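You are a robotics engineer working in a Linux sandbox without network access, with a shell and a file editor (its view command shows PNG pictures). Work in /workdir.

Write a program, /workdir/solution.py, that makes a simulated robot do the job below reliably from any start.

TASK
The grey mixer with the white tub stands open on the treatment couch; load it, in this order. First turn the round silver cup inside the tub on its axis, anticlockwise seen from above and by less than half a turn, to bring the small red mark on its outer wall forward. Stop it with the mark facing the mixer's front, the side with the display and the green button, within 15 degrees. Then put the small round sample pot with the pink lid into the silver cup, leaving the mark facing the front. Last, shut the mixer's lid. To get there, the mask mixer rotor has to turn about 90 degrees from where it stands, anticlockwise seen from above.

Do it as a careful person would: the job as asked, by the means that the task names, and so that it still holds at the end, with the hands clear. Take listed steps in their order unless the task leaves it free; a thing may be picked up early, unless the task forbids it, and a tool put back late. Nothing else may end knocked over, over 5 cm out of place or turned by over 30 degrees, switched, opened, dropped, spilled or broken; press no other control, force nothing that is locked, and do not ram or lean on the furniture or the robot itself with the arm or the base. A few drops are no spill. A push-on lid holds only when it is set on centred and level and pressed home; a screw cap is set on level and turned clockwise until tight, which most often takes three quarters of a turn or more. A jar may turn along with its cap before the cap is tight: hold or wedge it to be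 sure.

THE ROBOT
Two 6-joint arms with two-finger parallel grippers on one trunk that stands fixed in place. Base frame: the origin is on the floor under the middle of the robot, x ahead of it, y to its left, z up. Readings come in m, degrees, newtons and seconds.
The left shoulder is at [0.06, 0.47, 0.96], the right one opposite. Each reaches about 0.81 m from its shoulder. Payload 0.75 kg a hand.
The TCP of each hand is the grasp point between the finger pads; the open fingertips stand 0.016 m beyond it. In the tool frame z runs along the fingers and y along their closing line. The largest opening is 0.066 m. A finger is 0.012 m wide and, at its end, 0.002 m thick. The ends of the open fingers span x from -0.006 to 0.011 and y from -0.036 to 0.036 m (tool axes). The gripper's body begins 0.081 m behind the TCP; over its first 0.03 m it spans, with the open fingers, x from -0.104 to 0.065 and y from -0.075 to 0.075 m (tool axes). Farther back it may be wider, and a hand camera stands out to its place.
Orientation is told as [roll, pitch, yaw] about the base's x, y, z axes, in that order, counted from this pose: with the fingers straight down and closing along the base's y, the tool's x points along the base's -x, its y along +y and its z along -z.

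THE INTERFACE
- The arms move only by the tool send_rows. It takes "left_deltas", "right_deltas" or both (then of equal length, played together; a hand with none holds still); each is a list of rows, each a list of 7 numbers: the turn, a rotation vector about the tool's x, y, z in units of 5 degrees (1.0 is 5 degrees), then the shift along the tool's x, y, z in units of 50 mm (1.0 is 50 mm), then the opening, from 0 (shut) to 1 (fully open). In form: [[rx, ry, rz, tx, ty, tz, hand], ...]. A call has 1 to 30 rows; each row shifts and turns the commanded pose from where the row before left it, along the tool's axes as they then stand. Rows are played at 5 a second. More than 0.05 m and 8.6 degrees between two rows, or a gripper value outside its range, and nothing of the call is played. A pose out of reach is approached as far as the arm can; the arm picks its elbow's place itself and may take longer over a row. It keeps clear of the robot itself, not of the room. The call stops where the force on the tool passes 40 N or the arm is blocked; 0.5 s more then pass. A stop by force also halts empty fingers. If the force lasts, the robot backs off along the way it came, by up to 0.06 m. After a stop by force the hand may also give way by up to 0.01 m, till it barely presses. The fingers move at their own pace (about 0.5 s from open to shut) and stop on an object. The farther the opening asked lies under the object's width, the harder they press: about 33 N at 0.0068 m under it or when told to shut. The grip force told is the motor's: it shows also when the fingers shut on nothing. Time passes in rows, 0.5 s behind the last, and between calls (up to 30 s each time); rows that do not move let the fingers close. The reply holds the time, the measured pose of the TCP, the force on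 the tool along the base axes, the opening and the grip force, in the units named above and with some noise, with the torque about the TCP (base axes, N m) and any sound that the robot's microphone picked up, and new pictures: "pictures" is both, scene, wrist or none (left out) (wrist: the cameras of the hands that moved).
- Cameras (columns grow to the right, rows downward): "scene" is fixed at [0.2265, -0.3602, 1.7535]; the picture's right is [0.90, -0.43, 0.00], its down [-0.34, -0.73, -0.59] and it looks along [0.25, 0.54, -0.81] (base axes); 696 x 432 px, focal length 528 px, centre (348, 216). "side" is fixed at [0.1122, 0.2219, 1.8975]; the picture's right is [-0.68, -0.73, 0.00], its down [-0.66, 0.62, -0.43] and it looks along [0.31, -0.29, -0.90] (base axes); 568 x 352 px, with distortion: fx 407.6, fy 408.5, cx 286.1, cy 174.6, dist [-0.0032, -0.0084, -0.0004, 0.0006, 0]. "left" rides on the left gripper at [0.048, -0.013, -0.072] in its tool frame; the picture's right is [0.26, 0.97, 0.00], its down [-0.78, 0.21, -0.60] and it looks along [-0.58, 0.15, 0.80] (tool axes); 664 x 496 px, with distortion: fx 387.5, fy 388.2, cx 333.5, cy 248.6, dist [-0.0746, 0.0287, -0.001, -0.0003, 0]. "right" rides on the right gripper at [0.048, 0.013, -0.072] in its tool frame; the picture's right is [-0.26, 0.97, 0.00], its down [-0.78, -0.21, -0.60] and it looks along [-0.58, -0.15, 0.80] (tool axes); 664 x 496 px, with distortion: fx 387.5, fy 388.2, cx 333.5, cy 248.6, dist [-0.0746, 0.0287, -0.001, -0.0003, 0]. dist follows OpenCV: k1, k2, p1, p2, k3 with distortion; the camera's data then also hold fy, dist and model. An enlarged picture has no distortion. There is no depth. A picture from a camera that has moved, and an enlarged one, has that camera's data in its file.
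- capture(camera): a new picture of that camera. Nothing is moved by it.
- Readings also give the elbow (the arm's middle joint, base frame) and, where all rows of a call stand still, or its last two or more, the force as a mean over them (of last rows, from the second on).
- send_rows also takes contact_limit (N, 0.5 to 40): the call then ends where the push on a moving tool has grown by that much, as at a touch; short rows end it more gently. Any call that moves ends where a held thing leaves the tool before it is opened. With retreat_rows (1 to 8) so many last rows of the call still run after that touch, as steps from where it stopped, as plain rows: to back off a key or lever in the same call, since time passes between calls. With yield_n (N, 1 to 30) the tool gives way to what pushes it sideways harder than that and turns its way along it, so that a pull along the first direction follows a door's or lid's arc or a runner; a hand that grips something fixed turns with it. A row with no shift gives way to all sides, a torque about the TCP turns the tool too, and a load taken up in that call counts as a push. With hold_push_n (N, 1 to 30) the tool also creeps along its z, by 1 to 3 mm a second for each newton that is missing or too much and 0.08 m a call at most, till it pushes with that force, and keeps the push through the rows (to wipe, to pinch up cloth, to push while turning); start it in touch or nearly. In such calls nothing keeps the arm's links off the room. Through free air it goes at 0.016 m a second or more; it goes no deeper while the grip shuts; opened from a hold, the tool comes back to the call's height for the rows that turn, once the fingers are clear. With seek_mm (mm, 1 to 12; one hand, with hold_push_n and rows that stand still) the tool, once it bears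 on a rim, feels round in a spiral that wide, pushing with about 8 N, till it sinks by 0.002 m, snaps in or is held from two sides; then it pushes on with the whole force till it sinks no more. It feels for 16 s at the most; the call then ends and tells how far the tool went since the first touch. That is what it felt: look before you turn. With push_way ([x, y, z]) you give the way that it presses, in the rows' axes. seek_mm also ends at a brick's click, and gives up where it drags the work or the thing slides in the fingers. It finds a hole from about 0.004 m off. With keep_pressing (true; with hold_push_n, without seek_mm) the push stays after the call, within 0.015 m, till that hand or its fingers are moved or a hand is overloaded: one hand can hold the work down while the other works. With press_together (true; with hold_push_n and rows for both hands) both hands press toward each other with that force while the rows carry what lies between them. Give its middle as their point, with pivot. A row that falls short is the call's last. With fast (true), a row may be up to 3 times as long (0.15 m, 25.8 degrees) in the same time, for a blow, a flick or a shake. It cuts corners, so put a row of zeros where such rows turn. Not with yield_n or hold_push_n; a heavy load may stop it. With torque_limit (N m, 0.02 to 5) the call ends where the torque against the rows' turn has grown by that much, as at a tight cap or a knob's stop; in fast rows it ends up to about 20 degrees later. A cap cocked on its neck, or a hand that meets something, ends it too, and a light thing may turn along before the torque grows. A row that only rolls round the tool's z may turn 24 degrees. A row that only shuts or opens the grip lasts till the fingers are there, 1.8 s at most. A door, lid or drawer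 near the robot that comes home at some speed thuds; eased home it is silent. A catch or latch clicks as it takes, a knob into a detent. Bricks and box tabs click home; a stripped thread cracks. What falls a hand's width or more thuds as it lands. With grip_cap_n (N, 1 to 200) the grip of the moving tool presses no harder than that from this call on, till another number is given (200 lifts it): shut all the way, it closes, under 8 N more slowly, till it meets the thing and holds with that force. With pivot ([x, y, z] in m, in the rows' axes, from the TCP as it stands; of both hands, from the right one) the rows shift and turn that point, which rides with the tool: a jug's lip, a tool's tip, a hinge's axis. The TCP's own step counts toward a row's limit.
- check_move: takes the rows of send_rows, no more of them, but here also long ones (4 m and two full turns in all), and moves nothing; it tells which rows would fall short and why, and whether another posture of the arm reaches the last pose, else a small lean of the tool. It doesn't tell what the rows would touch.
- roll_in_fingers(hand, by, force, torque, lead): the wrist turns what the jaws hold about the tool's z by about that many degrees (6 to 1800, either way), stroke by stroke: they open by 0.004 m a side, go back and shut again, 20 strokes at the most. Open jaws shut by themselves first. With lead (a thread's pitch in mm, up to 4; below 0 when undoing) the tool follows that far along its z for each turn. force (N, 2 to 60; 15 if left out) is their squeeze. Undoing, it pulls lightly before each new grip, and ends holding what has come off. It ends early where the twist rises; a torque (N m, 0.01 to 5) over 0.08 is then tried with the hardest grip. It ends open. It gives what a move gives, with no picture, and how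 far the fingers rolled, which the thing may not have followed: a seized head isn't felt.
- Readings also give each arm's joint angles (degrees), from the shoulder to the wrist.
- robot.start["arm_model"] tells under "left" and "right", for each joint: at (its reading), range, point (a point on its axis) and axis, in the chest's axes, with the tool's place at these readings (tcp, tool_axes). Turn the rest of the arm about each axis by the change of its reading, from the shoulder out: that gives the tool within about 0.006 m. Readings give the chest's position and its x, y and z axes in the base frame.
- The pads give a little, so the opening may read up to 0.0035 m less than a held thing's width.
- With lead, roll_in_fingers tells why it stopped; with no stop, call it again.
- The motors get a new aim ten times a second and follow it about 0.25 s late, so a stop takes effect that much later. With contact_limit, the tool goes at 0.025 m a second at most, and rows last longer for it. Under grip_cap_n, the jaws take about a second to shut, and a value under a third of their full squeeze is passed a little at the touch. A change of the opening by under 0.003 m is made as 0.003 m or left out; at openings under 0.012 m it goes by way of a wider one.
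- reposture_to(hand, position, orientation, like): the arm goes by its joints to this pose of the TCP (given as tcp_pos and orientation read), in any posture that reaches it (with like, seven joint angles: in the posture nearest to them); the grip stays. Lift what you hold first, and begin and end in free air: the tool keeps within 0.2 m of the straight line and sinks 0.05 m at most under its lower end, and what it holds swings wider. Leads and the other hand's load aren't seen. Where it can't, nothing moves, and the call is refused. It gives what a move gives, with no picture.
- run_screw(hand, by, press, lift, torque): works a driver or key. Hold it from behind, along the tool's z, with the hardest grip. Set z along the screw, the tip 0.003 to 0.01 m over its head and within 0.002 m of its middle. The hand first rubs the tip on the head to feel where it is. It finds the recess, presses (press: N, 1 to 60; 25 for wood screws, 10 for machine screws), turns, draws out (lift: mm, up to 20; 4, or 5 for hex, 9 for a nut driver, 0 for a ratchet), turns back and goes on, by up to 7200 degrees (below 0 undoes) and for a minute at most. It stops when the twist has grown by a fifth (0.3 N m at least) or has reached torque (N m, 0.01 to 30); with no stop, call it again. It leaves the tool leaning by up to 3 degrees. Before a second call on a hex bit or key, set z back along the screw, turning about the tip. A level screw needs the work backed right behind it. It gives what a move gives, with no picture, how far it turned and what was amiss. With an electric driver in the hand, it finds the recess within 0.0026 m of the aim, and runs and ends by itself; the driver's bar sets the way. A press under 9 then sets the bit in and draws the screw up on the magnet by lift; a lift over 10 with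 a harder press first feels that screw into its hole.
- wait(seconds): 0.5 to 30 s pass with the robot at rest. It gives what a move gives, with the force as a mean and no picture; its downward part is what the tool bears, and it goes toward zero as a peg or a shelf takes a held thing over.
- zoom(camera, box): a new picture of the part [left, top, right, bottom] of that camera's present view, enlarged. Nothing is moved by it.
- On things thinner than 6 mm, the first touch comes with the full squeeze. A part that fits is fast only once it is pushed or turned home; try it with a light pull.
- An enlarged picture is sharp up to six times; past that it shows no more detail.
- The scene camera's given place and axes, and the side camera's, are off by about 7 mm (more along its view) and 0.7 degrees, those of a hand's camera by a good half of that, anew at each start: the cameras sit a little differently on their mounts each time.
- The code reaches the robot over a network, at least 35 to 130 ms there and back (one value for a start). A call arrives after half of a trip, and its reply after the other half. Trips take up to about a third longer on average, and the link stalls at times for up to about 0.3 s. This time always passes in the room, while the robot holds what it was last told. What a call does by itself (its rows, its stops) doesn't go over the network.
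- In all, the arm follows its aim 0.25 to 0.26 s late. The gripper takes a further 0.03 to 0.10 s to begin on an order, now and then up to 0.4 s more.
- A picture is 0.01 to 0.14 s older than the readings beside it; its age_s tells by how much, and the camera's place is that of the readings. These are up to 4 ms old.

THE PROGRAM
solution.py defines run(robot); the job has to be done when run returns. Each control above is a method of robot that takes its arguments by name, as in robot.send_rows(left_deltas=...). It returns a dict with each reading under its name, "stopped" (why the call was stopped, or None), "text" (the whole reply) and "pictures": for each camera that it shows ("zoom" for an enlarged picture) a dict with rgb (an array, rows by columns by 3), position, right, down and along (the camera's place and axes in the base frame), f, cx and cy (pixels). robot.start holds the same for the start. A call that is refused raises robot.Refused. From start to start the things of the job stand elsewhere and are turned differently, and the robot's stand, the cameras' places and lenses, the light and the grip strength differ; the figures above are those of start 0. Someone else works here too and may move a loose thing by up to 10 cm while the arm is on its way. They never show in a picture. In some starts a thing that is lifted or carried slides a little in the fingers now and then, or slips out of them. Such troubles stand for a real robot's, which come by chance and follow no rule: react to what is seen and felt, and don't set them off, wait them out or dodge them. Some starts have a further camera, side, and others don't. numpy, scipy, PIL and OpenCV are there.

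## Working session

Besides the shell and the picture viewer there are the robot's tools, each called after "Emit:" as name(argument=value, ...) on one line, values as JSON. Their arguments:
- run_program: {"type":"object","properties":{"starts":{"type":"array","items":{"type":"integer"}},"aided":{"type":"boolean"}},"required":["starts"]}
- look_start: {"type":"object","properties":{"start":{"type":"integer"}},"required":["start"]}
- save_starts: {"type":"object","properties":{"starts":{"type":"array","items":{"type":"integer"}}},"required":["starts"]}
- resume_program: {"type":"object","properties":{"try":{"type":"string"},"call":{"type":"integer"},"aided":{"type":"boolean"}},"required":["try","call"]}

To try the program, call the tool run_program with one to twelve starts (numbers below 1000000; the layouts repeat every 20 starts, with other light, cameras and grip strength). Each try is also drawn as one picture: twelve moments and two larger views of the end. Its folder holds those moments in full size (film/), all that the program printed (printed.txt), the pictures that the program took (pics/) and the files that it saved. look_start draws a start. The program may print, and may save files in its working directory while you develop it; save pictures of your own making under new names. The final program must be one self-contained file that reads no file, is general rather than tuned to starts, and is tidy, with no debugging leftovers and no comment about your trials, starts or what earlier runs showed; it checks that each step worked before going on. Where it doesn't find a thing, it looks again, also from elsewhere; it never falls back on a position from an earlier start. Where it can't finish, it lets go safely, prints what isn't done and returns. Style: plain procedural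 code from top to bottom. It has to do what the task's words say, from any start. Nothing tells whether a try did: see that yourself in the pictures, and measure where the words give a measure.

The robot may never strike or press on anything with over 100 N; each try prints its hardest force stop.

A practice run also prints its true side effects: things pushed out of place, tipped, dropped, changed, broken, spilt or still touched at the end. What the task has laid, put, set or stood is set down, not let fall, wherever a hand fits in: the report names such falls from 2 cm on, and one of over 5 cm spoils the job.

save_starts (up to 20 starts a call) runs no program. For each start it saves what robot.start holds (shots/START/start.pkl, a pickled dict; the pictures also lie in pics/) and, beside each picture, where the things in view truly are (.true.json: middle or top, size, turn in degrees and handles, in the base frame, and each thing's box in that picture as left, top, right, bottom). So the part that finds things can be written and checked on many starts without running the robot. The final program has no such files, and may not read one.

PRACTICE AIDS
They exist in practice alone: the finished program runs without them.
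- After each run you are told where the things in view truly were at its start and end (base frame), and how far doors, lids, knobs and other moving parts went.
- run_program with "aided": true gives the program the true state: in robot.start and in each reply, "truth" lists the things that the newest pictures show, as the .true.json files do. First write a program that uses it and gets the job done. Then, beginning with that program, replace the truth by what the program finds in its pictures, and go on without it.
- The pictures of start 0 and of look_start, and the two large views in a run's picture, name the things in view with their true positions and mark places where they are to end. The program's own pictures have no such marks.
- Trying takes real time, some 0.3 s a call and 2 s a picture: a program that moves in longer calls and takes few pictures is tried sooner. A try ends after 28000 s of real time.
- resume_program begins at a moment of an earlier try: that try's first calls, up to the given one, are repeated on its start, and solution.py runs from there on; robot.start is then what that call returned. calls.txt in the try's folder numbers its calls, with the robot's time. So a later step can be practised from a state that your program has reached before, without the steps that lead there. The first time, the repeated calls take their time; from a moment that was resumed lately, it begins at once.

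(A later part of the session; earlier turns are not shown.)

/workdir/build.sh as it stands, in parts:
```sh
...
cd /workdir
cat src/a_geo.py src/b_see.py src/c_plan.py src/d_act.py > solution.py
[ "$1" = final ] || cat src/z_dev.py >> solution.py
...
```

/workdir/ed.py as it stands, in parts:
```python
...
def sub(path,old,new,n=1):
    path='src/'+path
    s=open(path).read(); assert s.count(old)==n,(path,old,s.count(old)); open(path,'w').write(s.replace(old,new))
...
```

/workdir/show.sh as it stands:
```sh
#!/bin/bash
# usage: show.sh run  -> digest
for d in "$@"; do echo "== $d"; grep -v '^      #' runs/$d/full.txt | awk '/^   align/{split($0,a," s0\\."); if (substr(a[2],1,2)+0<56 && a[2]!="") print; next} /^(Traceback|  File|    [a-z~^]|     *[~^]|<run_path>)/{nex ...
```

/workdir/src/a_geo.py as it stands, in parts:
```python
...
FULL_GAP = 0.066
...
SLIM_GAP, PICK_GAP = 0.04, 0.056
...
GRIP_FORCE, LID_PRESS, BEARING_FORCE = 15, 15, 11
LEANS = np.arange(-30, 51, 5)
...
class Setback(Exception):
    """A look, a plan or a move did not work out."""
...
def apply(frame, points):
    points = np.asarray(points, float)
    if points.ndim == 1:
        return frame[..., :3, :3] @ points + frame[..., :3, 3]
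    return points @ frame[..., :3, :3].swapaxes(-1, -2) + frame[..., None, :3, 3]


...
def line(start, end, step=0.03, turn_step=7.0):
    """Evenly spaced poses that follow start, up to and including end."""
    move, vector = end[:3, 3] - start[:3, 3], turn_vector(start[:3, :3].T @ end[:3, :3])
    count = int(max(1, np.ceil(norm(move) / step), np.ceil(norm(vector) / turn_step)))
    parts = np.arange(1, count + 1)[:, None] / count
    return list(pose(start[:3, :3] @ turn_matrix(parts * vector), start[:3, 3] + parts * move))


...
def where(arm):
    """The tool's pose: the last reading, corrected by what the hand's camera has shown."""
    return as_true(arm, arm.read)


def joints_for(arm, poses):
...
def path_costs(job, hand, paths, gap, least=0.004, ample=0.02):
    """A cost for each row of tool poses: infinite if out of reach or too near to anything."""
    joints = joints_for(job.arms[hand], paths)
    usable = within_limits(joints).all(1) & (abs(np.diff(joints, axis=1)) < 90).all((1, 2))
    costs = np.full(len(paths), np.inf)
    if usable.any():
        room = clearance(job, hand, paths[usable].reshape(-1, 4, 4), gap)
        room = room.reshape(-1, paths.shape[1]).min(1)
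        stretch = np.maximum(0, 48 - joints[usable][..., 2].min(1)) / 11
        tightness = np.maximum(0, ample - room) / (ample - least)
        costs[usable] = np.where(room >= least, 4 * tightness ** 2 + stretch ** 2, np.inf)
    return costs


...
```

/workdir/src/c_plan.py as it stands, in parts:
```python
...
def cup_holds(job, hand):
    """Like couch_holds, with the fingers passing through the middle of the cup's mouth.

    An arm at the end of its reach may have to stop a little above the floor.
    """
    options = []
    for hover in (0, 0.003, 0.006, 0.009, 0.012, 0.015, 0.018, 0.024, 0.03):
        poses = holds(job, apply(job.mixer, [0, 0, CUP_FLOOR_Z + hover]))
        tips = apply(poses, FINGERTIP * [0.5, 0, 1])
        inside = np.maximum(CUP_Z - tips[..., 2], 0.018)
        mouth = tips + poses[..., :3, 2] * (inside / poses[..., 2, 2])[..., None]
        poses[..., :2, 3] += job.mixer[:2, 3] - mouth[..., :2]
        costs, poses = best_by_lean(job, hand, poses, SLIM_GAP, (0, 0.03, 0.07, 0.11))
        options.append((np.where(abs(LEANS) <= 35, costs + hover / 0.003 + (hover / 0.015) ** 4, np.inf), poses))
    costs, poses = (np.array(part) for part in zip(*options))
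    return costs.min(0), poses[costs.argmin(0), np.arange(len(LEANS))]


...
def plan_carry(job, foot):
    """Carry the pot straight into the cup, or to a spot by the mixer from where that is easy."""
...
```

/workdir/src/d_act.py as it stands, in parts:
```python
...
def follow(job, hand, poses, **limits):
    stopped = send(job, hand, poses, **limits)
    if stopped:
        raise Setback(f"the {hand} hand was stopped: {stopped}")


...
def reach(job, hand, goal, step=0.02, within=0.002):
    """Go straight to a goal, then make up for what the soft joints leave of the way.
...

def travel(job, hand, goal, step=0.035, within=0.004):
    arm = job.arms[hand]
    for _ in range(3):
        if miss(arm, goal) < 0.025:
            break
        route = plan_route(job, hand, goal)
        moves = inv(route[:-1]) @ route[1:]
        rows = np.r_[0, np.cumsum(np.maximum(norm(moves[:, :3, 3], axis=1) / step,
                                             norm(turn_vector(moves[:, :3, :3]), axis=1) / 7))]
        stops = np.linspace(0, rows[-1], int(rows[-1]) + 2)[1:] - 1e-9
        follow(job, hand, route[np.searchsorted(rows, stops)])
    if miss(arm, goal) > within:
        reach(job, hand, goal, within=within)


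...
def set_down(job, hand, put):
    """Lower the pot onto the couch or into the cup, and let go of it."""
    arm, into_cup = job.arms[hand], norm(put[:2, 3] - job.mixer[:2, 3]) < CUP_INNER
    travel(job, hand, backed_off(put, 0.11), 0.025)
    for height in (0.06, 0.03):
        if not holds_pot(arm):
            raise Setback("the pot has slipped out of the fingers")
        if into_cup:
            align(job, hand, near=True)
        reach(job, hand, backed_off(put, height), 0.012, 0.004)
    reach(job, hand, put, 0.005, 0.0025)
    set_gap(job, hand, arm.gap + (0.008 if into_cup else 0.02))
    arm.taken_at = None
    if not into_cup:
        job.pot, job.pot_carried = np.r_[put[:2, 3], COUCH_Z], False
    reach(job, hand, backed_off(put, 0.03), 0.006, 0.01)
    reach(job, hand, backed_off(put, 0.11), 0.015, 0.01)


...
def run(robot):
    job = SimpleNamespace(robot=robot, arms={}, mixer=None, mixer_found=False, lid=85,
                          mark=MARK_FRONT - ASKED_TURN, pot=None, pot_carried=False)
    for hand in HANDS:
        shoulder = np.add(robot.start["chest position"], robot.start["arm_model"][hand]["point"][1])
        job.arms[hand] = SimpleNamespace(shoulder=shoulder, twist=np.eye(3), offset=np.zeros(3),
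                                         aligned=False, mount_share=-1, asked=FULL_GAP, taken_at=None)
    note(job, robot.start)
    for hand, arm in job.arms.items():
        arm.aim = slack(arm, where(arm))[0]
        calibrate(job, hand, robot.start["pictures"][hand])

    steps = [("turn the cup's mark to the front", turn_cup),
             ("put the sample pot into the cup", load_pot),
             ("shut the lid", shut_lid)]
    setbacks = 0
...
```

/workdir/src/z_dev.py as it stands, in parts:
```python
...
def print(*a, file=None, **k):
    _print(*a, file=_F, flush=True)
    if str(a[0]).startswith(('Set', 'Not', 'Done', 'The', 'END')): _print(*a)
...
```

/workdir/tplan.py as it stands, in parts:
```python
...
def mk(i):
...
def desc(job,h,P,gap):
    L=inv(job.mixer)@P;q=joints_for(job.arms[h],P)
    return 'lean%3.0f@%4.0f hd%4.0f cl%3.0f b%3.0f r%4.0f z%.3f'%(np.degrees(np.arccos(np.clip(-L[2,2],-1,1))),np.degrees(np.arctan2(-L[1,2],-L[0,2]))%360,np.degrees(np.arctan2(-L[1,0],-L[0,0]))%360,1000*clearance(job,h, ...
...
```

```bash
cd /workdir && ./show.sh 014_start8 014_start15 014_start16 014_start17 014_start18 014_start1019 | cut -c1-200; cat src/z_dev.py
```

```text
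== 014_start8
MIXER [ 0.43  -0.092] yaw 0.3 [0.44, -0.1, 0.8] ['0.98', '0.96']
MARK #5 90.5 true 90.0
SWING right 1.8 2 44.8 lean  4@ 158 hd 148 cl  7 b 60 r -99 z0.844
     reach miss [-0.8, -2.9, 6.6] 7.2
MARK #32 177.0 true 177.60000000000002
POT #37 [0.4675, 0.1362, 0.7355] [0.469, 0.127, 0.749] 0 ['46/0.95p', '46/0.95p', '29/0.60', '24/0.50']
CARRY left 8.2 lean  0@ 180 hd 360 cl 71 b 54 r -41 z0.758 -> lean  0@ 180 hd  60 cl 27 b 66 r-115 z0.763 [0.35452566 0.06877007 0.74      ]
POT #39 [0.467, 0.1365, 0.7401] [0.469, 0.127, 0.749] 0 ['43/0.89p']
POT #41 None [0.417, 0.093, 0.75] 0 ['4/0.09']
POT #43 [0.3827, 0.0813, 0.7363] [0.386, 0.073, 0.749] 0 ['39/0.81p', '26/0.54', '24/0.51', '23/0.47']
CARRY right 7.3 lean 15@ 200 hd 200 cl 10 b 32 r-133 z0.759 -> lean 10@ 190 hd 190 cl  9 b 69 r-141 z0.826 None
POT #49 [0.3862, 0.0814, 0.7437] [0.386, 0.073, 0.749] 0 ['38/0.79p']
POT #53 [0.3855, 0.0822, 0.7434] [0.386, 0.073, 0.749] 0 ['41/0.86p']
     reach miss [-0.4, -2.5, 7.1] 7.5
     reach miss [-1.6, -3.3, -8.0] 8.8
POT #72 [0.4424, -0.0896, 0.8] [0.445, -0.099, 0.812] 0 ['46/0.95p']
MARK #74 176.5 true 176.2
LID
     reach miss [1.3, -2.3, -6.7] 7.2
Done.
END t=192 calls=86 cpu=43
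#82 t177.1 r n7 [0.3957, -0.1446, 0.9196] F [-10.0, -8.3, -1.6] g 0.0 26.0 q [35, 17, 0, 97, 25, 53, 22] R 266.2 L -0.0 P [0.445, -0.099, 0.812] stopped in row 6 (right hand): the force on the tool ch
== 014_start15
MIXER [ 0.445 -0.091] yaw -0.4 [0.44, -0.1, 0.8] ['0.99', '0.93']
MARK #5 90.0 true 90.0
SWING right 1.8 2 45.0 lean  4@ 158 hd 168 cl  9 b 60 r-120 z0.844
MARK #31 180.0 true 179.89999999999998
POT #38 [0.4973, 0.1597, 0.7352] [0.498, 0.156, 0.749] 0 ['44/0.92p', '26/0.55', '25/0.53', '22/0.46']
CARRY left 8.1 lean  0@ 180 hd   0 cl102 b 52 r -37 z0.758 -> lean  0@ 180 hd  60 cl 27 b 66 r-115 z0.763 [0.35539528 0.06227636 0.74      ]
POT #41 [0.496, 0.1584, 0.7397] [0.498, 0.156, 0.749] 0 ['42/0.88p']
POT #46 None [0.445, 0.234, 0.749] 0 ['5/0.11']
POT #48 [0.4424, 0.2412, 0.7396] [0.445, 0.234, 0.749] 0 ['31/0.81p', '28/0.58', '26/0.54', '25/0.52']
CARRY left 8.1 lean  0@ 180 hd   0 cl184 b 83 r -32 z0.763 -> lean  0@ 180 hd  60 cl 27 b 66 r-115 z0.763 [0.35539528 0.06227636 0.74      ]
POT #50 [0.4437, 0.2367, 0.7393] [0.445, 0.234, 0.749] 0 ['40/0.83p']
POT #52 [0.4421, 0.2365, 0.7405] [0.445, 0.234, 0.749] 0 ['38/0.79p']
     reach miss [-0.9, 2.1, -7.8] 8.1
POT #71 [0.3601, 0.0653, 0.7354] [0.361, 0.062, 0.749] 0 ['44/0.92p', '26/0.55', '24/0.50', '22/0.45']
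CARRY right 4.1 lean 10@ 250 hd 250 cl 10 b 43 r 167 z0.759 -> lean  5@ 140 hd 140 cl 12 b 60 r -94 z0.826 None
POT #76 [0.359, 0.0689, 0.7446] [0.361, 0.062, 0.749] 0 ['41/0.85p']
POT #81 [0.3578, 0.0692, 0.7441] [0.361, 0.062, 0.749] 0 ['39/0.82p']
POT #105 [0.4403, -0.1001, 0.7987] [0.444, -0.101, 0.812] 0 ['44/0.91p']
MARK #108 179.0 true 179.3
LID
     reach miss [3.3, -4.3, -5.3] 7.6
Done.
END t=250 calls=119 cpu=51
#115 t232.8 r n10 [0.3967, -0.1537, 0.9229] F [0.6, 0.2, 1.3] g 0.0 26.4 q [34, 16, 0, 98, 25, 54, 23] R 269.3 L -0.0 P [0.444, -0.101, 0.812] stopped in row 5 (right hand): the force on the tool chan
== 014_start16
MIXER [ 0.43  -0.097] yaw 0.1 [0.44, -0.1, 0.8] ['0.98', '0.93']
MARK #5 89.5 true 90.0
SWING right 1.8 2 45.2 lean  4@ 157 hd 167 cl  9 b 57 r-122 z0.844
MARK #30 179.5 true 179.60000000000002
POT #36 [0.5017, 0.0419, 0.7389] [0.497, 0.047, 0.749] 0 ['27/0.95p', '27/0.55', '20/0.49', '18/0.38']
CARRY left 9.5 lean 15@ 120 hd 120 cl 16 b 40 r-160 z0.762 -> lean 15@  40 hd  40 cl 26 b 64 r -78 z0.763 [0.36028485 0.05973313 0.74      ]
POT #39 [0.5009, 0.047, 0.7438] [0.497, 0.047, 0.749] 0 ['37/0.78p']
POT #41 None [0.488, 0.102, 0.749] 0 ['8/0.16']
POT #43 [0.4912, 0.0983, 0.7369] [0.488, 0.102, 0.749] 0 ['43/0.90p', '20/0.55', '23/0.48', '19/0.40']
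CARRY left 8.6 lean  5@ 150 hd 150 cl 48 b 46 r 169 z0.760 -> lean  5@  50 hd  50 cl 24 b 65 r -97 z0.763 [0.36028485 0.05973313 0.74      ]
POT #47 [0.4917, 0.1031, 0.7414] [0.488, 0.102, 0.749] 0 ['43/0.89p']
     reach miss [3.6, -2.3, 5.7] 7.1
POT #52 [0.4898, 0.1032, 0.7408] [0.488, 0.102, 0.749] 0 ['41/0.85p']
     reach miss [7.3, -1.7, 0.4] 7.5
POT #73 [0.3614, 0.0593, 0.7387] [0.357, 0.058, 0.749] 0 ['41/0.85p', '24/0.50', '22/0.46', '18/0.38']
CARRY right 3.7 lean 10@ 250 hd 250 cl 12 b 41 r 167 z0.762 -> lean  5@ 150 hd 150 cl 12 b 59 r-103 z0.826 None
POT #77 [0.3578, 0.0631, 0.7401] [0.357, 0.058, 0.749] 0 ['41/0.86p']
POT #79 [0.3578, 0.0623, 0.7397] [0.357, 0.058, 0.749] 0 ['41/0.86p']
POT #99 [0.4477, -0.1034, 0.8002] [0.445, -0.104, 0.812] 0 ['45/0.95p']
MARK #101 179.0 true 179.60000000000002
LID
Done.
END t=255 calls=113 cpu=49
#108 t236.2 r n27 [0.4026, -0.1644, 0.9185] F [0.1, -0.8, 5.7] g 0.0 25.6 q [34, 17, 0, 96, 20, 57, 24] R 269.6 L -0.0 P [0.445, -0.104, 0.812]  heard: thud
#109 t237.9 r n6 [0.4024, -0.1644, 0.9185] F [-9.1, -5.4, -1.4] g 0.0 25.6 q [34, 17, 0, 96, 20, 57, 24] R 269.6 L -0.0 P [0.445, -0.104, 0.812] stopped in row 6 (right hand): the force on the tool ch
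== 014_start17
MIXER [ 0.434 -0.048] yaw -0.6 [0.44, -0.05, 0.8] ['0.98', '0.96']
MARK #5 90.0 true 90.0
SWING right 3.2 4 22.5 lean  8@ 184 hd 159 cl 10 b 47 r-109 z0.843
MARK #48 182.0 true 183.60000000000002
POT #54 [0.4192, 0.1275, 0.7358] [0.416, 0.128, 0.749] 0 ['45/0.93p', '20/0.50', '18/0.38', '18/0.37']
CARRY left 10.4 lean 25@  30 hd  30 cl 48 b 59 r -56 z0.759 -> lean 25@ 110 hd 110 cl  6 b 38 r-161 z0.834 None
POT #57 [0.419, 0.1259, 0.736] [0.416, 0.128, 0.749] 0 ['45/0.93p']
POT #62 [0.418, 0.1242, 0.7379] [0.416, 0.128, 0.749] 0 ['41/0.86p']
POT #86 [0.4465, -0.0649, 0.802] [0.444, -0.059, 0.812] 0 ['45/0.94p']
MARK #90 184.5 true 183.60000000000002
LID
Done.
END t=207 calls=102 cpu=39
#98 t190.5 r n7 [0.4004, -0.1154, 0.9209] F [5.7, 4.8, 1.1] g 0.0 25.5 q [39, 22, 0, 88, 20, 58, 30] R 273.6 L -0.0 P [0.444, -0.059, 0.812] stopped in row 6 (right hand): the force on the tool change
== 014_start18
MIXER [ 0.437 -0.053] yaw -0.2 [0.44, -0.05, 0.8] ['0.96', '0.93']
MARK #5 91.0 true 90.0
SWING right 3.0 4 22.2 lean  8@ 184 hd 159 cl 10 b 48 r-108 z0.843
MARK #55 183.0 true 183.39999999999998
POT #61 [0.5052, 0.1065, 0.7318] [0.505, 0.114, 0.749] 0 ['44/0.92p', '44/0.91p', '24/0.51', '15/0.43']
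CARRY left 9.2 lean 20@  70 hd  70 cl 50 b 49 r -89 z0.755 -> lean 20@ 120 hd 120 cl  7 b 32 r-169 z0.831 None
POT #65 [0.5044, 0.1069, 0.7428] [0.505, 0.114, 0.749] 0 ['39/0.81p']
POT #70 None [0.448, 0.089, 0.749] 0 ['5/0.13']
POT #72 [0.4464, 0.083, 0.7388] [0.448, 0.089, 0.749] 0 ['42/0.88p', '25/0.52', '22/0.46', '21/0.44']
CARRY left 9.2 lean 20@  70 hd  70 cl 22 b 63 r -92 z0.762 -> lean 20@ 120 hd 120 cl  7 b 32 r-169 z0.831 None
POT #75 [0.4467, 0.0822, 0.7413] [0.448, 0.089, 0.749] 0 ['37/0.77p']
POT #78 [0.4474, 0.0809, 0.7424] [0.448, 0.089, 0.749] 0 ['34/0.70p']
POT #99 [0.4486, -0.0659, 0.8016] [0.445, -0.059, 0.812] 0 ['45/0.95p']
MARK #102 182.5 true 183.39999999999998
LID
     reach miss [3.7, 3.0, -5.9] 7.6
Done.
END t=225 calls=113 cpu=46
#109 t207.7 r n8 [0.4023, -0.1121, 0.9203] F [-10.5, -8.3, -2.7] g 0.0 25.3 q [39, 23, 0, 86, 20, 60, 33] R 273.4 L -0.0 P [0.445, -0.059, 0.812] stopped in row 6 (right hand): the force on the tool c
== 014_start1019
MIXER [ 0.388 -0.149] yaw -1.0 [0.39, -0.15, 0.8] ['0.91', '0.92']
MARK #5 92.5 true 90.0
SWING right 1.8 2 43.8 lean  4@ 173 hd 148 cl  9 b 83 r -93 z0.844
MARK #33 179.0 true 179.2
POT #39 [0.302, 0.0058, 0.7354] [0.303, 0.002, 0.749] 0 ['41/0.86p', '41/0.86p', '22/0.45', '21/0.44']
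CARRY right 1.4 lean  5@ 110 hd 110 cl 19 b 53 r -43 z0.759 -> lean  5@ 140 hd 140 cl 11 b 82 r -89 z0.825 None
POT #43 [0.3086, -0.0003, 0.7302] [0.303, 0.002, 0.749] 0 ['40/0.84p']
POT #47 [0.3078, 0.0027, 0.7289] [0.303, 0.002, 0.749] 0 ['38/0.80p']
     reach miss [-4.5, -0.3, -5.6] 7.1
     reach miss [-7.3, 3.4, -0.6] 8.1
POT #67 [0.3966, -0.149, 0.8022] [0.397, -0.157, 0.812] 0 ['45/0.95p']
MARK #69 180.0 true 180.5
LID
     reach miss [-6.4, -3.2, -3.4] 7.9
Done.
END t=175 calls=81 cpu=35
#77 t159.1 r n5 [0.3595, -0.1953, 0.9138] F [-7.0, -4.0, -2.2] g 0.0 23.5 q [35, 5, 0, 115, 21, 43, 19] R 270.5 L -0.0 P [0.397, -0.157, 0.812] stopped in row 5 (right hand): the force on the tool cha


# ---- dev harness
import pickle as _pk, time as _tm, traceback as _tb
_F = open('full.txt', 'w'); _print = print
def print(*a, file=None, **k):
    _print(*a, file=_F, flush=True)
    if str(a[0]).startswith(('Set', 'Not', 'Done', 'The', 'END')): _print(*a)
_LOG = []; _CALLS = []; _ST = dict(truth={}, n=0, t=0, job=None)
def _tr(name):
    return _ST['truth'].get(name, {})
class _Robot:
    def __init__(s, r):
        _CALLS.append((0, 'start', {}, {k: v for k, v in r.start.items() if k not in ('pictures', 'truth')}, None))
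        s.r = r; s.start = r.start; s.Refused = r.Refused; s._see(r.start)
    def _see(s, rep):
        for t in rep.get('truth', []) or []: _ST['truth'][t['name']] = t
        _ST['t'] = rep.get('time', _ST['t'])
    def __getattr__(s, name):
        def call(**kw):
            _ST['n'] += 1
            rep = getattr(s.r, name)(**kw); s._see(rep)
            _CALLS.append((_ST['n'], name, kw, {k: v for k, v in rep.items() if k not in ('pictures', 'truth')}, _ST.pop('want', None)))
            if name == 'send_rows':
                h = 'left' if 'left_deltas' in kw else 'right'
                extra = [l for l in rep['text'].split('\n') if not l.startswith(('left', 'right', 'time', 'chest', 'truth', 'stopped')) and l.strip()]
                print('      #%d t%.1f %s n%d' % (_ST['n'], _ST['t'], h[0], len(kw[h + '_deltas'])), rep[h + '_tcp_pos'], 'F', rep[h + '_force'], 'g', rep[h + '_finger_gap'], rep[h + '_grasp_force'], 'q', [int(q) for q in rep[h + '_joint angles']], 'R', _tr('mask mixer rotor').get('now'), 'L', _tr('mask mixer lid').get('now'), 'P', _tr('sample pot of cream').get('centre'), (rep['stopped'] or '')[:150], ' '.join(extra)[:200])
            return rep
        return call
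def _draw(view, outline, P):
    im = (255 * np.clip(view_of(view.rgb8, view.camera).tone[..., ::-1], 0, 1) ** 1.5).astype(np.uint8).copy() if view.tone.mean() > 1.01 else (255 * view.tone[..., ::-1] ** 1.5).astype(np.uint8).copy()
    px, _ = traced(view, outline(apply(inv(P), view.camera[:3, 3])), P)
    for u, f in zip(px, view.free[cells_of(view, px)]):
        if abs(u).max() < 3000: cv2.circle(im, tuple(np.int32(u * 8)), 8, (0, 255, 0) if f else (255, 0, 0), -1, cv2.LINE_AA, 3)
    return im
def _save(tag, im): cv2.imwrite('o%03d_%s.jpg' % (_ST['n'], tag), im, [cv2.IMWRITE_JPEG_QUALITY, 88])
def _keep(tag, view, **kw):
    _LOG.append(dict(tag=tag, n=_ST['n'], rgb=view.rgb8, free=view.free.copy(), f=view.f, centre=view.centre, camera=view.camera.copy(), truth=dict(_ST['truth']), **kw))
def _wrap(name, after=None, before=None):
    f = globals()[name]
    def g(*a, **k):
        if before: before(*a, **k)
        r = f(*a, **k)
        if after: after(r, *a, **k)
        return r
    globals()[name] = g
def _vo(r, picture, camera, hues=False):
    r.rgb8 = {k: v for k, v in picture.items()}
_wrap('view_of', _vo)
def _lo(r, view, outline, guess, trials, sway, starts=1):
    _ST['fit'] = (r, view, outline, view.camera.copy()); _ST.setdefault('fits', []).append(r)
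_wrap('locate', _lo)
def _r(v, k=1): return np.round(np.asarray(v) * 1000, k).tolist()
def _fm(r, job):
    _ST['job'] = job; t = _tr('mask mixer rotor').get('pivot')
    print('MIXER', np.round(job.mixer[:2, 3], 3), 'yaw %.1f' % turn_vector(job.mixer[:3, :3])[2], t, ['%.2f' % a.mount_share for a in job.arms.values()])
_wrap('find_mixer', _fm)
_align = align
def align(job, hand, near=False, lids=()):
    arm = job.arms[hand]; before = where(arm); M = job.mixer.copy(); lid = job.lid
    try:
        return _align(job, hand, near, lids)
    finally:
        fit, view, outline, cam = _ST['fit']; c = view.camera; view.camera = cam
        _save('align', _draw(view, outline, fit.pose)); _keep('align', view, mixer=M, near=near, lid=lid, fit=fit.pose); view.camera = c
        print('   align #%d' % _ST['n'], hand, 'near' if near else 'far', 'n%.0f s%.2f' % (fit.count, fit.share), 'off', _r(arm.offset), 'tw', np.round(turn_vector(arm.twist), 1).tolist(), 'jump', _r(where(arm)[:3, 3] - before[:3, 3]), 'lid', job.lid, 'M', np.round(job.mixer[:2, 3], 4).tolist(), _tr('mask mixer rotor').get('pivot'), _tr('mask mixer lid').get('now'))
def _mk(r, view, mixer):
    now = _tr('mask mixer rotor').get('now')
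    print('MARK #%d' % _ST['n'], r, 'true', None if now is None else now - 90)
    im = _draw(view, lambda e: ring(MARK_Z, MARK_RADIUS, MARK_RADIUS, 36), mixer)
    if r is not None: cv2.circle(im, tuple(np.int32(pixels_of(view, apply(mixer, turn('z', r) @ [MARK_RADIUS + .008, 0, MARK_Z])))), 4, (0, 255, 255), -1)
    _save('mark', im); _keep('mark', view, mixer=mixer.copy(), result=r)
_wrap('mark_in', _mk)
def _pb(*a): _ST['fits'] = []
def _pi(r, view, middle, reach):
    fits = sorted(_ST['fits'], key=merit)[::-1]; t = _tr('sample pot of cream')
    print('POT #%d' % _ST['n'], None if r is None else np.round(r, 4).tolist(), t.get('centre'), t.get('tilt'), ['%.0f/%.2f%s' % (f.count, f.share, 'p' * int(has_pink_lid(view, f))) for f in fits[:4]])
    _save('pot', _draw(view, pot_outline, shift(*r) if r is not None else fits[0].pose if fits else shift(*middle))); _keep('pot', view, middle=middle, reach=reach, result=r, mixer=_ST['job'].mixer.copy())
_wrap('pot_in', _pi, _pb)
def _desc(job, h, P, gap):
    L = inv(job.mixer) @ P; q = joints_for(job.arms[h], P)
    return 'lean%3.0f@%4.0f hd%4.0f cl%3.0f b%3.0f r%4.0f z%.3f' % (np.degrees(np.arccos(np.clip(-L[2, 2], -1, 1))), np.degrees(np.arctan2(-L[1, 2], -L[0, 2])) % 360, np.degrees(np.arctan2(-L[1, 0], -L[0, 0])) % 360, 1000 * clearance(job, h, P[None], gap)[0], q[2], q[5], P[2, 3])
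_wrap('swing_cup', None, lambda job, p: print('SWING', p.hand, '%.1f' % p.cost, p.count, '%.1f' % p.stroke, _desc(job, p.hand, p.first, .06)))
_wrap('plan_carry', lambda p, job, foot: print('CARRY', p.hand, '%.1f' % p.cost, _desc(job, p.hand, p.take, PICK_GAP), '->', _desc(job, p.hand, p.put, SLIM_GAP), p.spot))
def _re(r, job, hand, goal, *a, **k):
    if miss(job.arms[hand], goal) > .007: print('     reach miss', _r(where(job.arms[hand])[:3, 3] - goal[:3, 3]), '%.1f' % (1000 * miss(job.arms[hand], goal)))
_wrap('reach', _re)
_wrap('send', None, lambda job, hand, poses, **k: _ST.__setitem__('want', as_read(job.arms[hand], poses[-1])))
_wrap('clear_hands', None, lambda job: _tb.print_exc(limit=-4, file=_F) if __import__('sys').exc_info()[0] else None)
_wrap('shut_lid', None, lambda job: print('LID'))
_run = run
def run(robot):
    t = _tm.process_time()
    try:
        _run(_Robot(robot))
    finally:
        print('END t=%.0f calls=%d cpu=%.0f' % (_ST['t'], _ST['n'], _tm.process_time() - t))
        _pk.dump(_LOG, open('log.pkl', 'wb')); _pk.dump(_CALLS, open('calls.pkl', 'wb'))
```

```bash
cd /workdir && grep -E '^ +(#|align #)(11[0-9]|12[0-9]|13[0-1]) ' runs/014_start1005/full.txt | cut -c1-190; echo; for r in 011_start5 011_start12; do grep -B8 -A3 'passed its limit' runs/$r/full.txt | cut -c1-200 | head -60; done; cat runs/014_start1005/printed.txt | tail -20; ls runs/014_start1005 | head -20
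```

```text
      #110 t210.5 l n5 [0.5238, 0.078, 0.7611] F [-17.9, 11.0, 7.1] g 0.0557 0.1 q [33, 54, 0, 65, 29, 44, 113] R 272.6 L 85.0 P [0.527, 0.07, 0.749]  stops so far: 1, the hardest at 40 N
      #111 t213.3 l n4 [0.5259, 0.0778, 0.7615] F [-12.1, 7.6, 3.0] g 0.0297 12.7 q [33, 54, 0, 64, 29, 44, 113] R 272.6 L 85.0 P [0.529, 0.07, 0.75]  stops so far: 1, the hardest at 40 N
      #112 t214.8 l n4 [0.5208, 0.0764, 0.7847] F [-2.8, 1.6, -9.7] g 0.0297 12.8 q [34, 51, 0, 65, 28, 46, 116] R 272.6 L 85.0 P [0.524, 0.069, 0.773]  stops so far: 1, the hardest at 40 N
      #113 t216.6 l n6 [0.5202, 0.103, 0.8472] F [18.5, -12.2, -6.1] g 0.0297 12.9 q [31, 42, 0, 71, 27, 50, 115] R 272.6 L 85.0 P [0.523, 0.096, 0.836]  stops so far: 1, the hardest at 40 N
      #114 t219.9 l n12 [0.4712, -0.0108, 0.9293] F [-16.6, 18.7, -1.9] g 0.0297 12.5 q [46, 42, 0, 54, 13, 57, 149] R 272.6 L 85.0 P [0.473, -0.019, 0.918]  stops so far: 1, the hardest at 
      #115 t220.8 l n1 [0.4773, -0.017, 0.9314] F [-21.0, 20.0, -4.9] g 0.0297 12.2 q [45, 44, 0, 50, 13, 59, 150] R 272.6 L 85.0 P [0.479, -0.025, 0.92]  stops so far: 1, the hardest at 40 
   align #116 left near n50 s0.75 off [-0.3, 1.3, 3.6] tw [-1.5, 0.8, 0.1] jump [-0.3, 1.3, -1.3] lid 85 M [0.4902, -0.0498] [0.491, -0.051, 0.8] 85.0
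      #117 t223.2 l n6 [0.4892, -0.0388, 0.8878] F [-20.1, 21.7, 0.1] g 0.0294 12.5 q [46, 53, 0, 42, 12, 57, 152] R 272.6 L 85.0 P [0.492, -0.047, 0.876]  stops so far: 1, the hardest at 40
   align #118 left near n44 s0.89 off [-0.5, 1.3, 2.9] tw [-1.7, 0.5, 0.1] jump [-0.1, 0.0, -0.7] lid 85 M [0.4902, -0.0498] [0.491, -0.051, 0.8] 85.0
      #119 t225.3 l n4 [0.4923, -0.0537, 0.8583] F [-23.3, 26.2, -1.0] g 0.0294 13.5 q [47, 60, 0, 34, 11, 58, 153] R 272.6 L 85.0 P [0.494, -0.061, 0.846]  stops so far: 1, the hardest at 4
      #120 t226.3 l n2 [0.4914, -0.0534, 0.8584] F [26.1, -28.7, -3.2] g 0.0294 13.3 q [47, 60, 0, 34, 11, 59, 153] R 272.6 L 85.0 P [0.493, -0.061, 0.847]  stops so far: 1, the hardest at 4
      #121 t227.2 l n1 [0.4916, -0.0522, 0.8626] F [26.8, -29.1, -3.1] g 0.0294 12.9 q [47, 59, 0, 35, 11, 59, 153] R 272.6 L 85.0 P [0.494, -0.06, 0.851]  stops so far: 1, the hardest at 40
      #122 t229.2 l n7 [0.4899, -0.0508, 0.8341] F [5.0, -5.0, 4.5] g 0.0294 12.6 q [47, 60, 0, 39, 12, 54, 151] R 272.6 L 85.0 P [0.492, -0.059, 0.822]  stops so far: 1, the hardest at 40 N
      #123 t231.4 l n4 [0.4893, -0.0515, 0.8357] F [3.7, -3.3, 1.0] g 0.0375 0.0 q [47, 60, 0, 38, 12, 55, 151] R 272.6 L 85.0 P [0.486, -0.06, 0.815]  stops so far: 1, the hardest at 40 N
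      #124 t233.2 l n6 [0.4899, -0.052, 0.857] F [-1.2, 1.5, -9.1] g 0.0375 0.0 q [47, 59, 0, 35, 11, 58, 153] R 272.6 L 85.0 P [0.489, -0.061, 0.812]  stops so far: 1, the hardest at 40 N
      #125 t235.3 l n7 [0.4761, -0.0166, 0.9342] F [20.2, -22.1, 0.1] g 0.0375 0.0 q [46, 43, 0, 51, 11, 58, 151] R 272.6 L 85.0 P [0.489, -0.061, 0.812]  stops so far: 1, the hardest at 40 
      #126 t239.9 l n19 [0.3026, 0.4589, 1.2024] F [11.2, -1.1, 9.8] g 0.0375 0.0 q [2, -15, 0, 78, 0, 117, 3] R 272.6 L 85.0 P [0.489, -0.061, 0.812]  stops so far: 1, the hardest at 40 N
      #127 t243.8 r n16 [0.4383, -0.0344, 1.0585] F [-14.4, -16.7, -6.3] g 0.066 0.0 q [48, 27, 0, 54, 1, 71, 108] R 272.6 L 85.0 P [0.489, -0.061, 0.812]  stops so far: 1, the hardest at 40
      #128 t244.7 r n1 [0.419, -0.0207, 1.0229] F [17.3, 20.9, 6.1] g 0.066 0.1 q [51, 27, 0, 61, 0, 66, 110] R 272.6 L 85.0 P [0.489, -0.061, 0.812]  stops so far: 1, the hardest at 40 N
      #129 t245.7 r n2 [0.4149, -0.0231, 1.0406] F [10.7, 11.3, -1.7] g 0.066 0.0 q [51, 25, 0, 61, 0, 66, 111] R 272.6 L 85.0 P [0.489, -0.061, 0.812]  stops so far: 1, the hardest at 40 N
   align #130 right far n146 s0.74 off [-0.3, 1.7, 4.8] tw [1.1, -0.8, 2.7] jump [1.1, 2.7, 4.0] lid 85 M [0.4902, -0.0498] [0.491, -0.051, 0.8] 85.0

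      #38 t75.3 r n5 [0.4878, -0.0528, 0.8814] F [-19.2, -22.6, -2.8] g 0.0406 0.0 q [47, 50, 0, 44, -10, 77, -106] R 250.2 L 84.9 P [0.475, 0.09, 0.749]  
      #39 t76.3 r n2 [0.4857, -0.0532, 0.872] F [2.7, 2.5, 5.3] g 0.0406 0.1 q [47, 51, 0, 45, -10, 76, -106] R 250.2 L 84.9 P [0.475, 0.09, 0.749]  
   align #40 right near n51 s0.88 off [-3.4, 0.1, 2.0] tw [1.6, 0.1, 2.0] jump [-0.4, 0.3, -0.0] lid 85 M [0.4894, -0.0541] [0.491, -0.051, 0.8] 84.9
      #41 t78.3 r n5 [0.4853, -0.0537, 0.838] F [0.2, 1.2, 5.4] g 0.0406 0.0 q [47, 53, 0, 47, -10, 72, -106] R 250.2 L 84.9 P [0.475, 0.09, 0.749]  
      #42 t79.3 r n2 [0.4859, -0.0541, 0.8358] F [16.1, 18.7, -0.9] g 0.0406 0.1 q [47, 53, 0, 47, -10, 72, -106] R 250.2 L 84.9 P [0.475, 0.09, 0.749]  
      #43 t80.1 r n1 [0.486, -0.054, 0.8366] F [-3.7, -4.8, -7.6] g 0.0406 0.1 q [47, 53, 0, 47, -10, 72, -106] R 250.2 L 84.9 P [0.475, 0.09, 0.749]  
      #44 t81.1 r n2 [0.4856, -0.0538, 0.8355] F [16.4, 19.1, -4.4] g 0.0406 0.1 q [47, 53, 0, 48, -10, 71, -106] R 250.1 L 84.9 P [0.475, 0.09, 0.749]  
      #45 t87.3 r n4 [0.4889, -0.0519, 0.8371] F [18.7, 19.0, -11.2] g 0.0515 0.0 q [47, 53, 0, 48, -10, 70, -106] R 254.8 L 84.9 P [0.475, 0.09, 0.749]  
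      #46 t88.3 r n7 [0.4893, -0.0518, 0.8371] F [-18.7, -20.3, -5.8] g 0.0515 0.0 q [47, 53, 0, 48, -9, 70, -106] R 255.1 L 84.9 P [0.475, 0.09, 0.749] stopped in row 3 (right hand): the force on the
Setback (turn the cup's mark to the front): the right hand was stopped: stopped in row 3 (right hand): the force on the tool passed its limit at 40 N (the readings are from after the stop); the comman
Traceback (most recent call last):
  File "solution.py", line 1007, in turn_cup
    swing_cup(job, plan)
    ~~~~~~~~~^^^^^^^^^^^
  File "solution.py", line 1179, in g
    r = f(*a, **k)
  File "solution.py", line 991, in swing_cup
    follow(job, hand, swung(job, where(arm), angles[1:]))
    ~~~~~~^^^^^^^^^^^^^^^^^^^^^^^^^^^^^^^^^^^^^^^^^^^^^^^
  File "solution.py", line 763, in follow
    raise Setback(f"the {hand} hand was stopped: {stopped}")
<run_path>.Setback: the right hand was stopped: stopped in row 3 (right hand): the force on the tool passed its limit at 40 N (the readings are from after the stop); the commanded pose is now the meas
      #47 t89.9 r n4 [0.4893, -0.052, 0.8372] F [-3.7, -4.2, -0.2] g 0.0413 0.1 q [47, 53, 0, 48, -10, 70, -106] R 255.0 L 84.9 P [0.475, 0.09, 0.749]  stops so far: 1, the hardest at 40 N
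      #48 t91.9 r n7 [0.4776, -0.0533, 0.9089] F [1.8, 0.0, -8.6] g 0.0413 0.0 q [48, 48, 0, 43, -9, 80, -107] R 255.0 L 84.9 P [0.475, 0.09, 0.749]  stops so far: 1, the hardest at 40 N
      #49 t98.6 r n30 [0.3154, -0.4445, 1.1998] F [11.6, 2.4, 10.5] g 0.0413 0.1 q [4, -14, 0, 77, 1, 115, -6] R 255.0 L 84.9 P [0.475, 0.09, 0.749]  stops so far: 1, the hardest at 40 N
Setback (put the sample pot into the cup): the left hand was stopped: stopped in row 2 (left hand): the force on the tool passed its limit at 40 N (the readings are from after the stop); the commanded pose is now the measured one
Done.
END t=289 calls=146 cpu=48
calls.pkl
calls.txt
film
film.png
full.txt
log.pkl
o004_align.jpg
o005_mark.jpg
o008_align.jpg
o012_align.jpg
o023_align.jpg
o031_align.jpg
o038_align.jpg
o047_align.jpg
o048_mark.jpg
o053_align.jpg
o055_pot.jpg
o058_pot.jpg
o063_pot.jpg
o065_pot.jpg
```

```bash
cd /workdir && cp -r src src_v014 && cat > e5.py <<'EOF'
from ed import *
sub('a_geo.py', '''    """A cost for each row of tool poses: infinite if out of reach or too near to anything."""
    joints = joints_for(job.arms[hand], paths)
''', '''    """A cost for each row of tool poses: infinite if out of reach or too near to anything.

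    In a stretched arm friction reads as a large force, so each stop makes stretching dearer.
    """
    arm = job.arms[hand]
    joints = joints_for(arm, paths)
''')
sub('a_geo.py', "4 * tightness ** 2 + stretch ** 2, np.inf)", "4 * tightness ** 2 + 2 ** arm.stops * stretch ** 2, np.inf)")
sub('d_act.py', '''    if stopped:
        raise Setback(f"the {hand} hand was stopped''', '''    if stopped:
        job.arms[hand].stops += 1
        raise Setback(f"the {hand} hand was stopped''')
sub('d_act.py', '''def travel(job, hand, goal''', '''def lower(job, hand, goal):
    """Go down slowly to a goal's height, so that a thing that has come to stand is not dragged."""
    arm = job.arms[hand]
    for _ in range(4):
        follow(job, hand, line(where(arm), goal, 0.005))
        if arm.upthrust > BEARING_FORCE or where(arm)[2, 3] < goal[2, 3] + 0.003:
            break
    if where(arm)[2, 3] > goal[2, 3] + 0.01:
        raise Setback(f"the {hand} hand does not get down")


def travel(job, hand, goal''')
sub('d_act.py', "    reach(job, hand, put, 0.005, 0.0025)\n", "    lower(job, hand, put)\n")
sub('d_act.py', '''        job.arms[hand] = SimpleNamespace(shoulder=shoulder, twist=np.eye(3), offset=np.zeros(3),
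                                         aligned=False, mount_share=-1, asked=FULL_GAP, taken_at=None)''',
'''        job.arms[hand] = SimpleNamespace(shoulder=shoulder, twist=np.eye(3), offset=np.zeros(3),
                                         aligned=False, mount_share=-1, asked=FULL_GAP,
                                         taken_at=None, stops=0)''')
sub('c_plan.py', '''        options.append((np.where(abs(LEANS) <= 35, costs + hover / 0.003 + (hover / 0.015) ** 4, np.inf), poses))
''', '''        costs += hover / 0.003 + (hover / 0.015) ** 4
        options.append((np.where(abs(LEANS) <= 35, costs, np.inf), poses))
''')
EOF
python e5.py && ./build.sh && cat t_5.py && cat tplan.py | head -40; awk 'length>100{print FILENAME": "FNR": "length}' src/[a-d]*.py
```

```text
1265 solution.py
from tplan import *
np.set_printoptions(precision=0,suppress=True,linewidth=170)
for i in (5,):
    for d,e in ((0,0),(.008,0),(.016,0),(.016,.008),(.016,.016)):
        s,job,foot=mk(i)
        job.arms['left'].offset=np.array([-.64,.77,0])*d
        job.arms['right'].offset=np.array([-.6,-.8,0])*e
        for k in range(3):
            try: p=plan_carry(job,foot)
            except Setback as x: print(d,e,x);break
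            print(d,e,'     ',p.hand[0],'%.1f'%p.cost,desc(job,p.hand,p.take,PICK_GAP)[:-7],'->',desc(job,p.hand,p.put,SLIM_GAP),None if p.spot is None else np.round(apply(inv(job.mixer),p.spot)[:2]*1000))
            if p.spot is None: break
            foot=p.spot
import pickle,json,glob,time,sys
exec(open('src/a_geo.py').read()+open('src/c_plan.py').read())
def mk(i):
    s=pickle.load(open(f'shots/{i}/start.pkl','rb'));T={}
    for f in glob.glob(f'shots/{i}/pics/*.true.json'):
        for t in json.load(open(f))['things']: T[t['name']]=t
    c=T['mask mixer rotor']['pivot']
    job=SimpleNamespace(mixer=pose(turn('z',T['mask mixer rotor cup']['yaw']-90),[c[0],c[1],0]),lid=85,arms={})
    for h in HANDS:
        aim=pose(Rotation.from_euler('xyz',s[h+'_orientation'],degrees=True).as_matrix()@FINGERS_DOWN,s[h+'_tcp_pos']);p=s['pictures'][h]
        job.arms[h]=SimpleNamespace(shoulder=np.array([.06,.47 if h=='left' else -.47,.96]),read=aim,twist=np.eye(3),offset=np.zeros(3),mount=inv(aim)@pose(np.c_[p['right'],p['down'],p['along']],p['position']))
    foot=np.array(T['sample pot of cream']['centre']);foot[2]=COUCH_Z
    return s,job,foot
def desc(job,h,P,gap):
    L=inv(job.mixer)@P;q=joints_for(job.arms[h],P)
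    return 'lean%3.0f@%4.0f hd%4.0f cl%3.0f b%3.0f r%4.0f z%.3f'%(np.degrees(np.arccos(np.clip(-L[2,2],-1,1))),np.degrees(np.arctan2(-L[1,2],-L[0,2]))%360,np.degrees(np.arctan2(-L[1,0],-L[0,0]))%360,1000*clearance(job,h,P[None],gap)[0],q[2],q[5],P[2,3])
if __name__=='__main__':
  for i in map(int,sys.argv[1:]):
    s,job,foot=mk(i);t=time.time()
    if i==0:
        for h in HANDS: q=joints_for(job.arms[h],job.arms[h].read);print(np.round(q,1),s[h+'_joint angles'],abs(links_for(job.arms[h],q)[2]-job.arms[h].read).max())
    st={h:plan_stroke(job,h,95) for h in HANDS};h=min(st,key=lambda h:st[h].cost)
    pu={g:plan_push(job,g) for g in HANDS};g=min(pu,key=lambda h:pu[h][0])
    print(i,'turn',h[0],'%.1f'%st[h].cost,st[h].count,desc(job,h,st[h].first,.06),'| lid',g[0],[round(float(pu[k][0]),1) for k in HANDS],desc(job,g,pu[g][1][2],None)[:30])
    for k in range(3):
        p=plan_carry(job,foot)
        print('     ',p.hand[0],'%.1f'%p.cost,desc(job,p.hand,p.take,PICK_GAP)[:-7],'->',desc(job,p.hand,p.put,SLIM_GAP),None if p.spot is None else np.round(apply(inv(job.mixer),p.spot)[:2],3),'%.1fs'%(time.time()-t))
        if p.spot is None: break
        foot=p.spot
src/a_geo.py: 111: 102
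src/a_geo.py: 237: 101
src/a_geo.py: 260: 107
src/b_see.py: 74: 103
src/b_see.py: 90: 102
src/b_see.py: 121: 104
src/b_see.py: 146: 102
src/b_see.py: 207: 101
src/b_see.py: 242: 103
src/c_plan.py: 168: 108
src/d_act.py: 176: 102
src/d_act.py: 255: 106
src/d_act.py: 256: 103
src/d_act.py: 387: 105
```

```bash
cd /workdir && sed -i "s/twist=np.eye(3),offset=np.zeros(3),mount/stops=0,twist=np.eye(3),offset=np.zeros(3),mount/" tplan.py && cat > t_5d.py <<'EOF'
from tplan import *
np.set_printoptions(precision=0,suppress=True,linewidth=170)
for i in (5,12,17):
    for st in (0,1,2,3):
        s,job,foot=mk(i)
        job.arms['left'].stops=st
        for k in range(3):
            try: p=plan_carry(job,foot)
            except Setback as x: print(i,st,x);break
            print(i,st,'     ',p.hand[0],'%.1f'%p.cost,desc(job,p.hand,p.take,PICK_GAP)[:-7],'->',desc(job,p.hand,p.put,SLIM_GAP),None if p.spot is None else np.round(apply(inv(job.mixer),p.spot)[:2]*1000))
            if p.spot is None: break
            foot=p.spot
EOF
OMP_NUM_THREADS=1 python t_5d.py
```

```text
5 0       l 16.3 lean 30@  60 hd  60 cl 35 b 49 r -77 -> lean 30@ 110 hd 110 cl  4 b 30 r-151 z0.837 None
5 1       l 19.7 lean 30@  60 hd  60 cl 35 b 49 r -77 -> lean 30@ 110 hd 110 cl  4 b 30 r-151 z0.837 None
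5 2       l 22.7 lean 15@  90 hd  90 cl 20 b 60 r-119 -> lean 15@  40 hd  40 cl 26 b 65 r -70 z0.763 [-80. 160.]
5 2       r 17.0 lean 30@ 210 hd 210 cl  5 b 29 r-135 -> lean 20@ 200 hd 200 cl  9 b 52 r-147 z0.833 None
5 3       l 22.7 lean 15@  90 hd  90 cl 20 b 60 r-119 -> lean 15@  40 hd  40 cl 26 b 65 r -70 z0.763 [-80. 160.]
5 3       r 17.0 lean 30@ 210 hd 210 cl  5 b 29 r-135 -> lean 20@ 200 hd 200 cl  9 b 52 r-147 z0.833 None
12 0       l 16.3 lean 30@  80 hd  80 cl168 b 53 r -79 -> lean 30@ 110 hd 110 cl  4 b 30 r-151 z0.837 None
12 1       l 19.7 lean 30@  80 hd  80 cl168 b 53 r -79 -> lean 30@ 110 hd 110 cl  4 b 30 r-151 z0.837 None
12 2       l 22.2 lean  5@ 180 hd   0 cl105 b 50 r -29 -> lean  5@ 330 hd 150 cl 22 b 63 r 165 z0.764 [-80. 160.]
12 2       r 17.0 lean 30@ 210 hd 210 cl  5 b 29 r-135 -> lean 20@ 200 hd 200 cl  9 b 52 r-147 z0.833 None
12 3       l 22.2 lean  5@ 180 hd   0 cl105 b 50 r -29 -> lean  5@ 330 hd 150 cl 22 b 63 r 165 z0.764 [-80. 160.]
12 3       r 17.0 lean 30@ 210 hd 210 cl  5 b 29 r-135 -> lean 20@ 200 hd 200 cl  9 b 52 r-147 z0.833 None
17 0       l 9.7 lean 20@  20 hd  20 cl 32 b 57 r -49 -> lean 20@ 140 hd 140 cl  7 b 32 r 163 z0.831 None
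17 1       l 10.7 lean 25@  30 hd  30 cl 43 b 59 r -54 -> lean 25@ 110 hd 110 cl  6 b 41 r-157 z0.834 None
17 2       l 12.0 lean 25@  30 hd  30 cl 43 b 59 r -54 -> lean 25@ 110 hd 110 cl  6 b 41 r-157 z0.834 None
17 3       l 13.0 lean 30@  30 hd  30 cl 47 b 56 r -52 -> lean 30@ 110 hd 110 cl  4 b 49 r-153 z0.837 None
```

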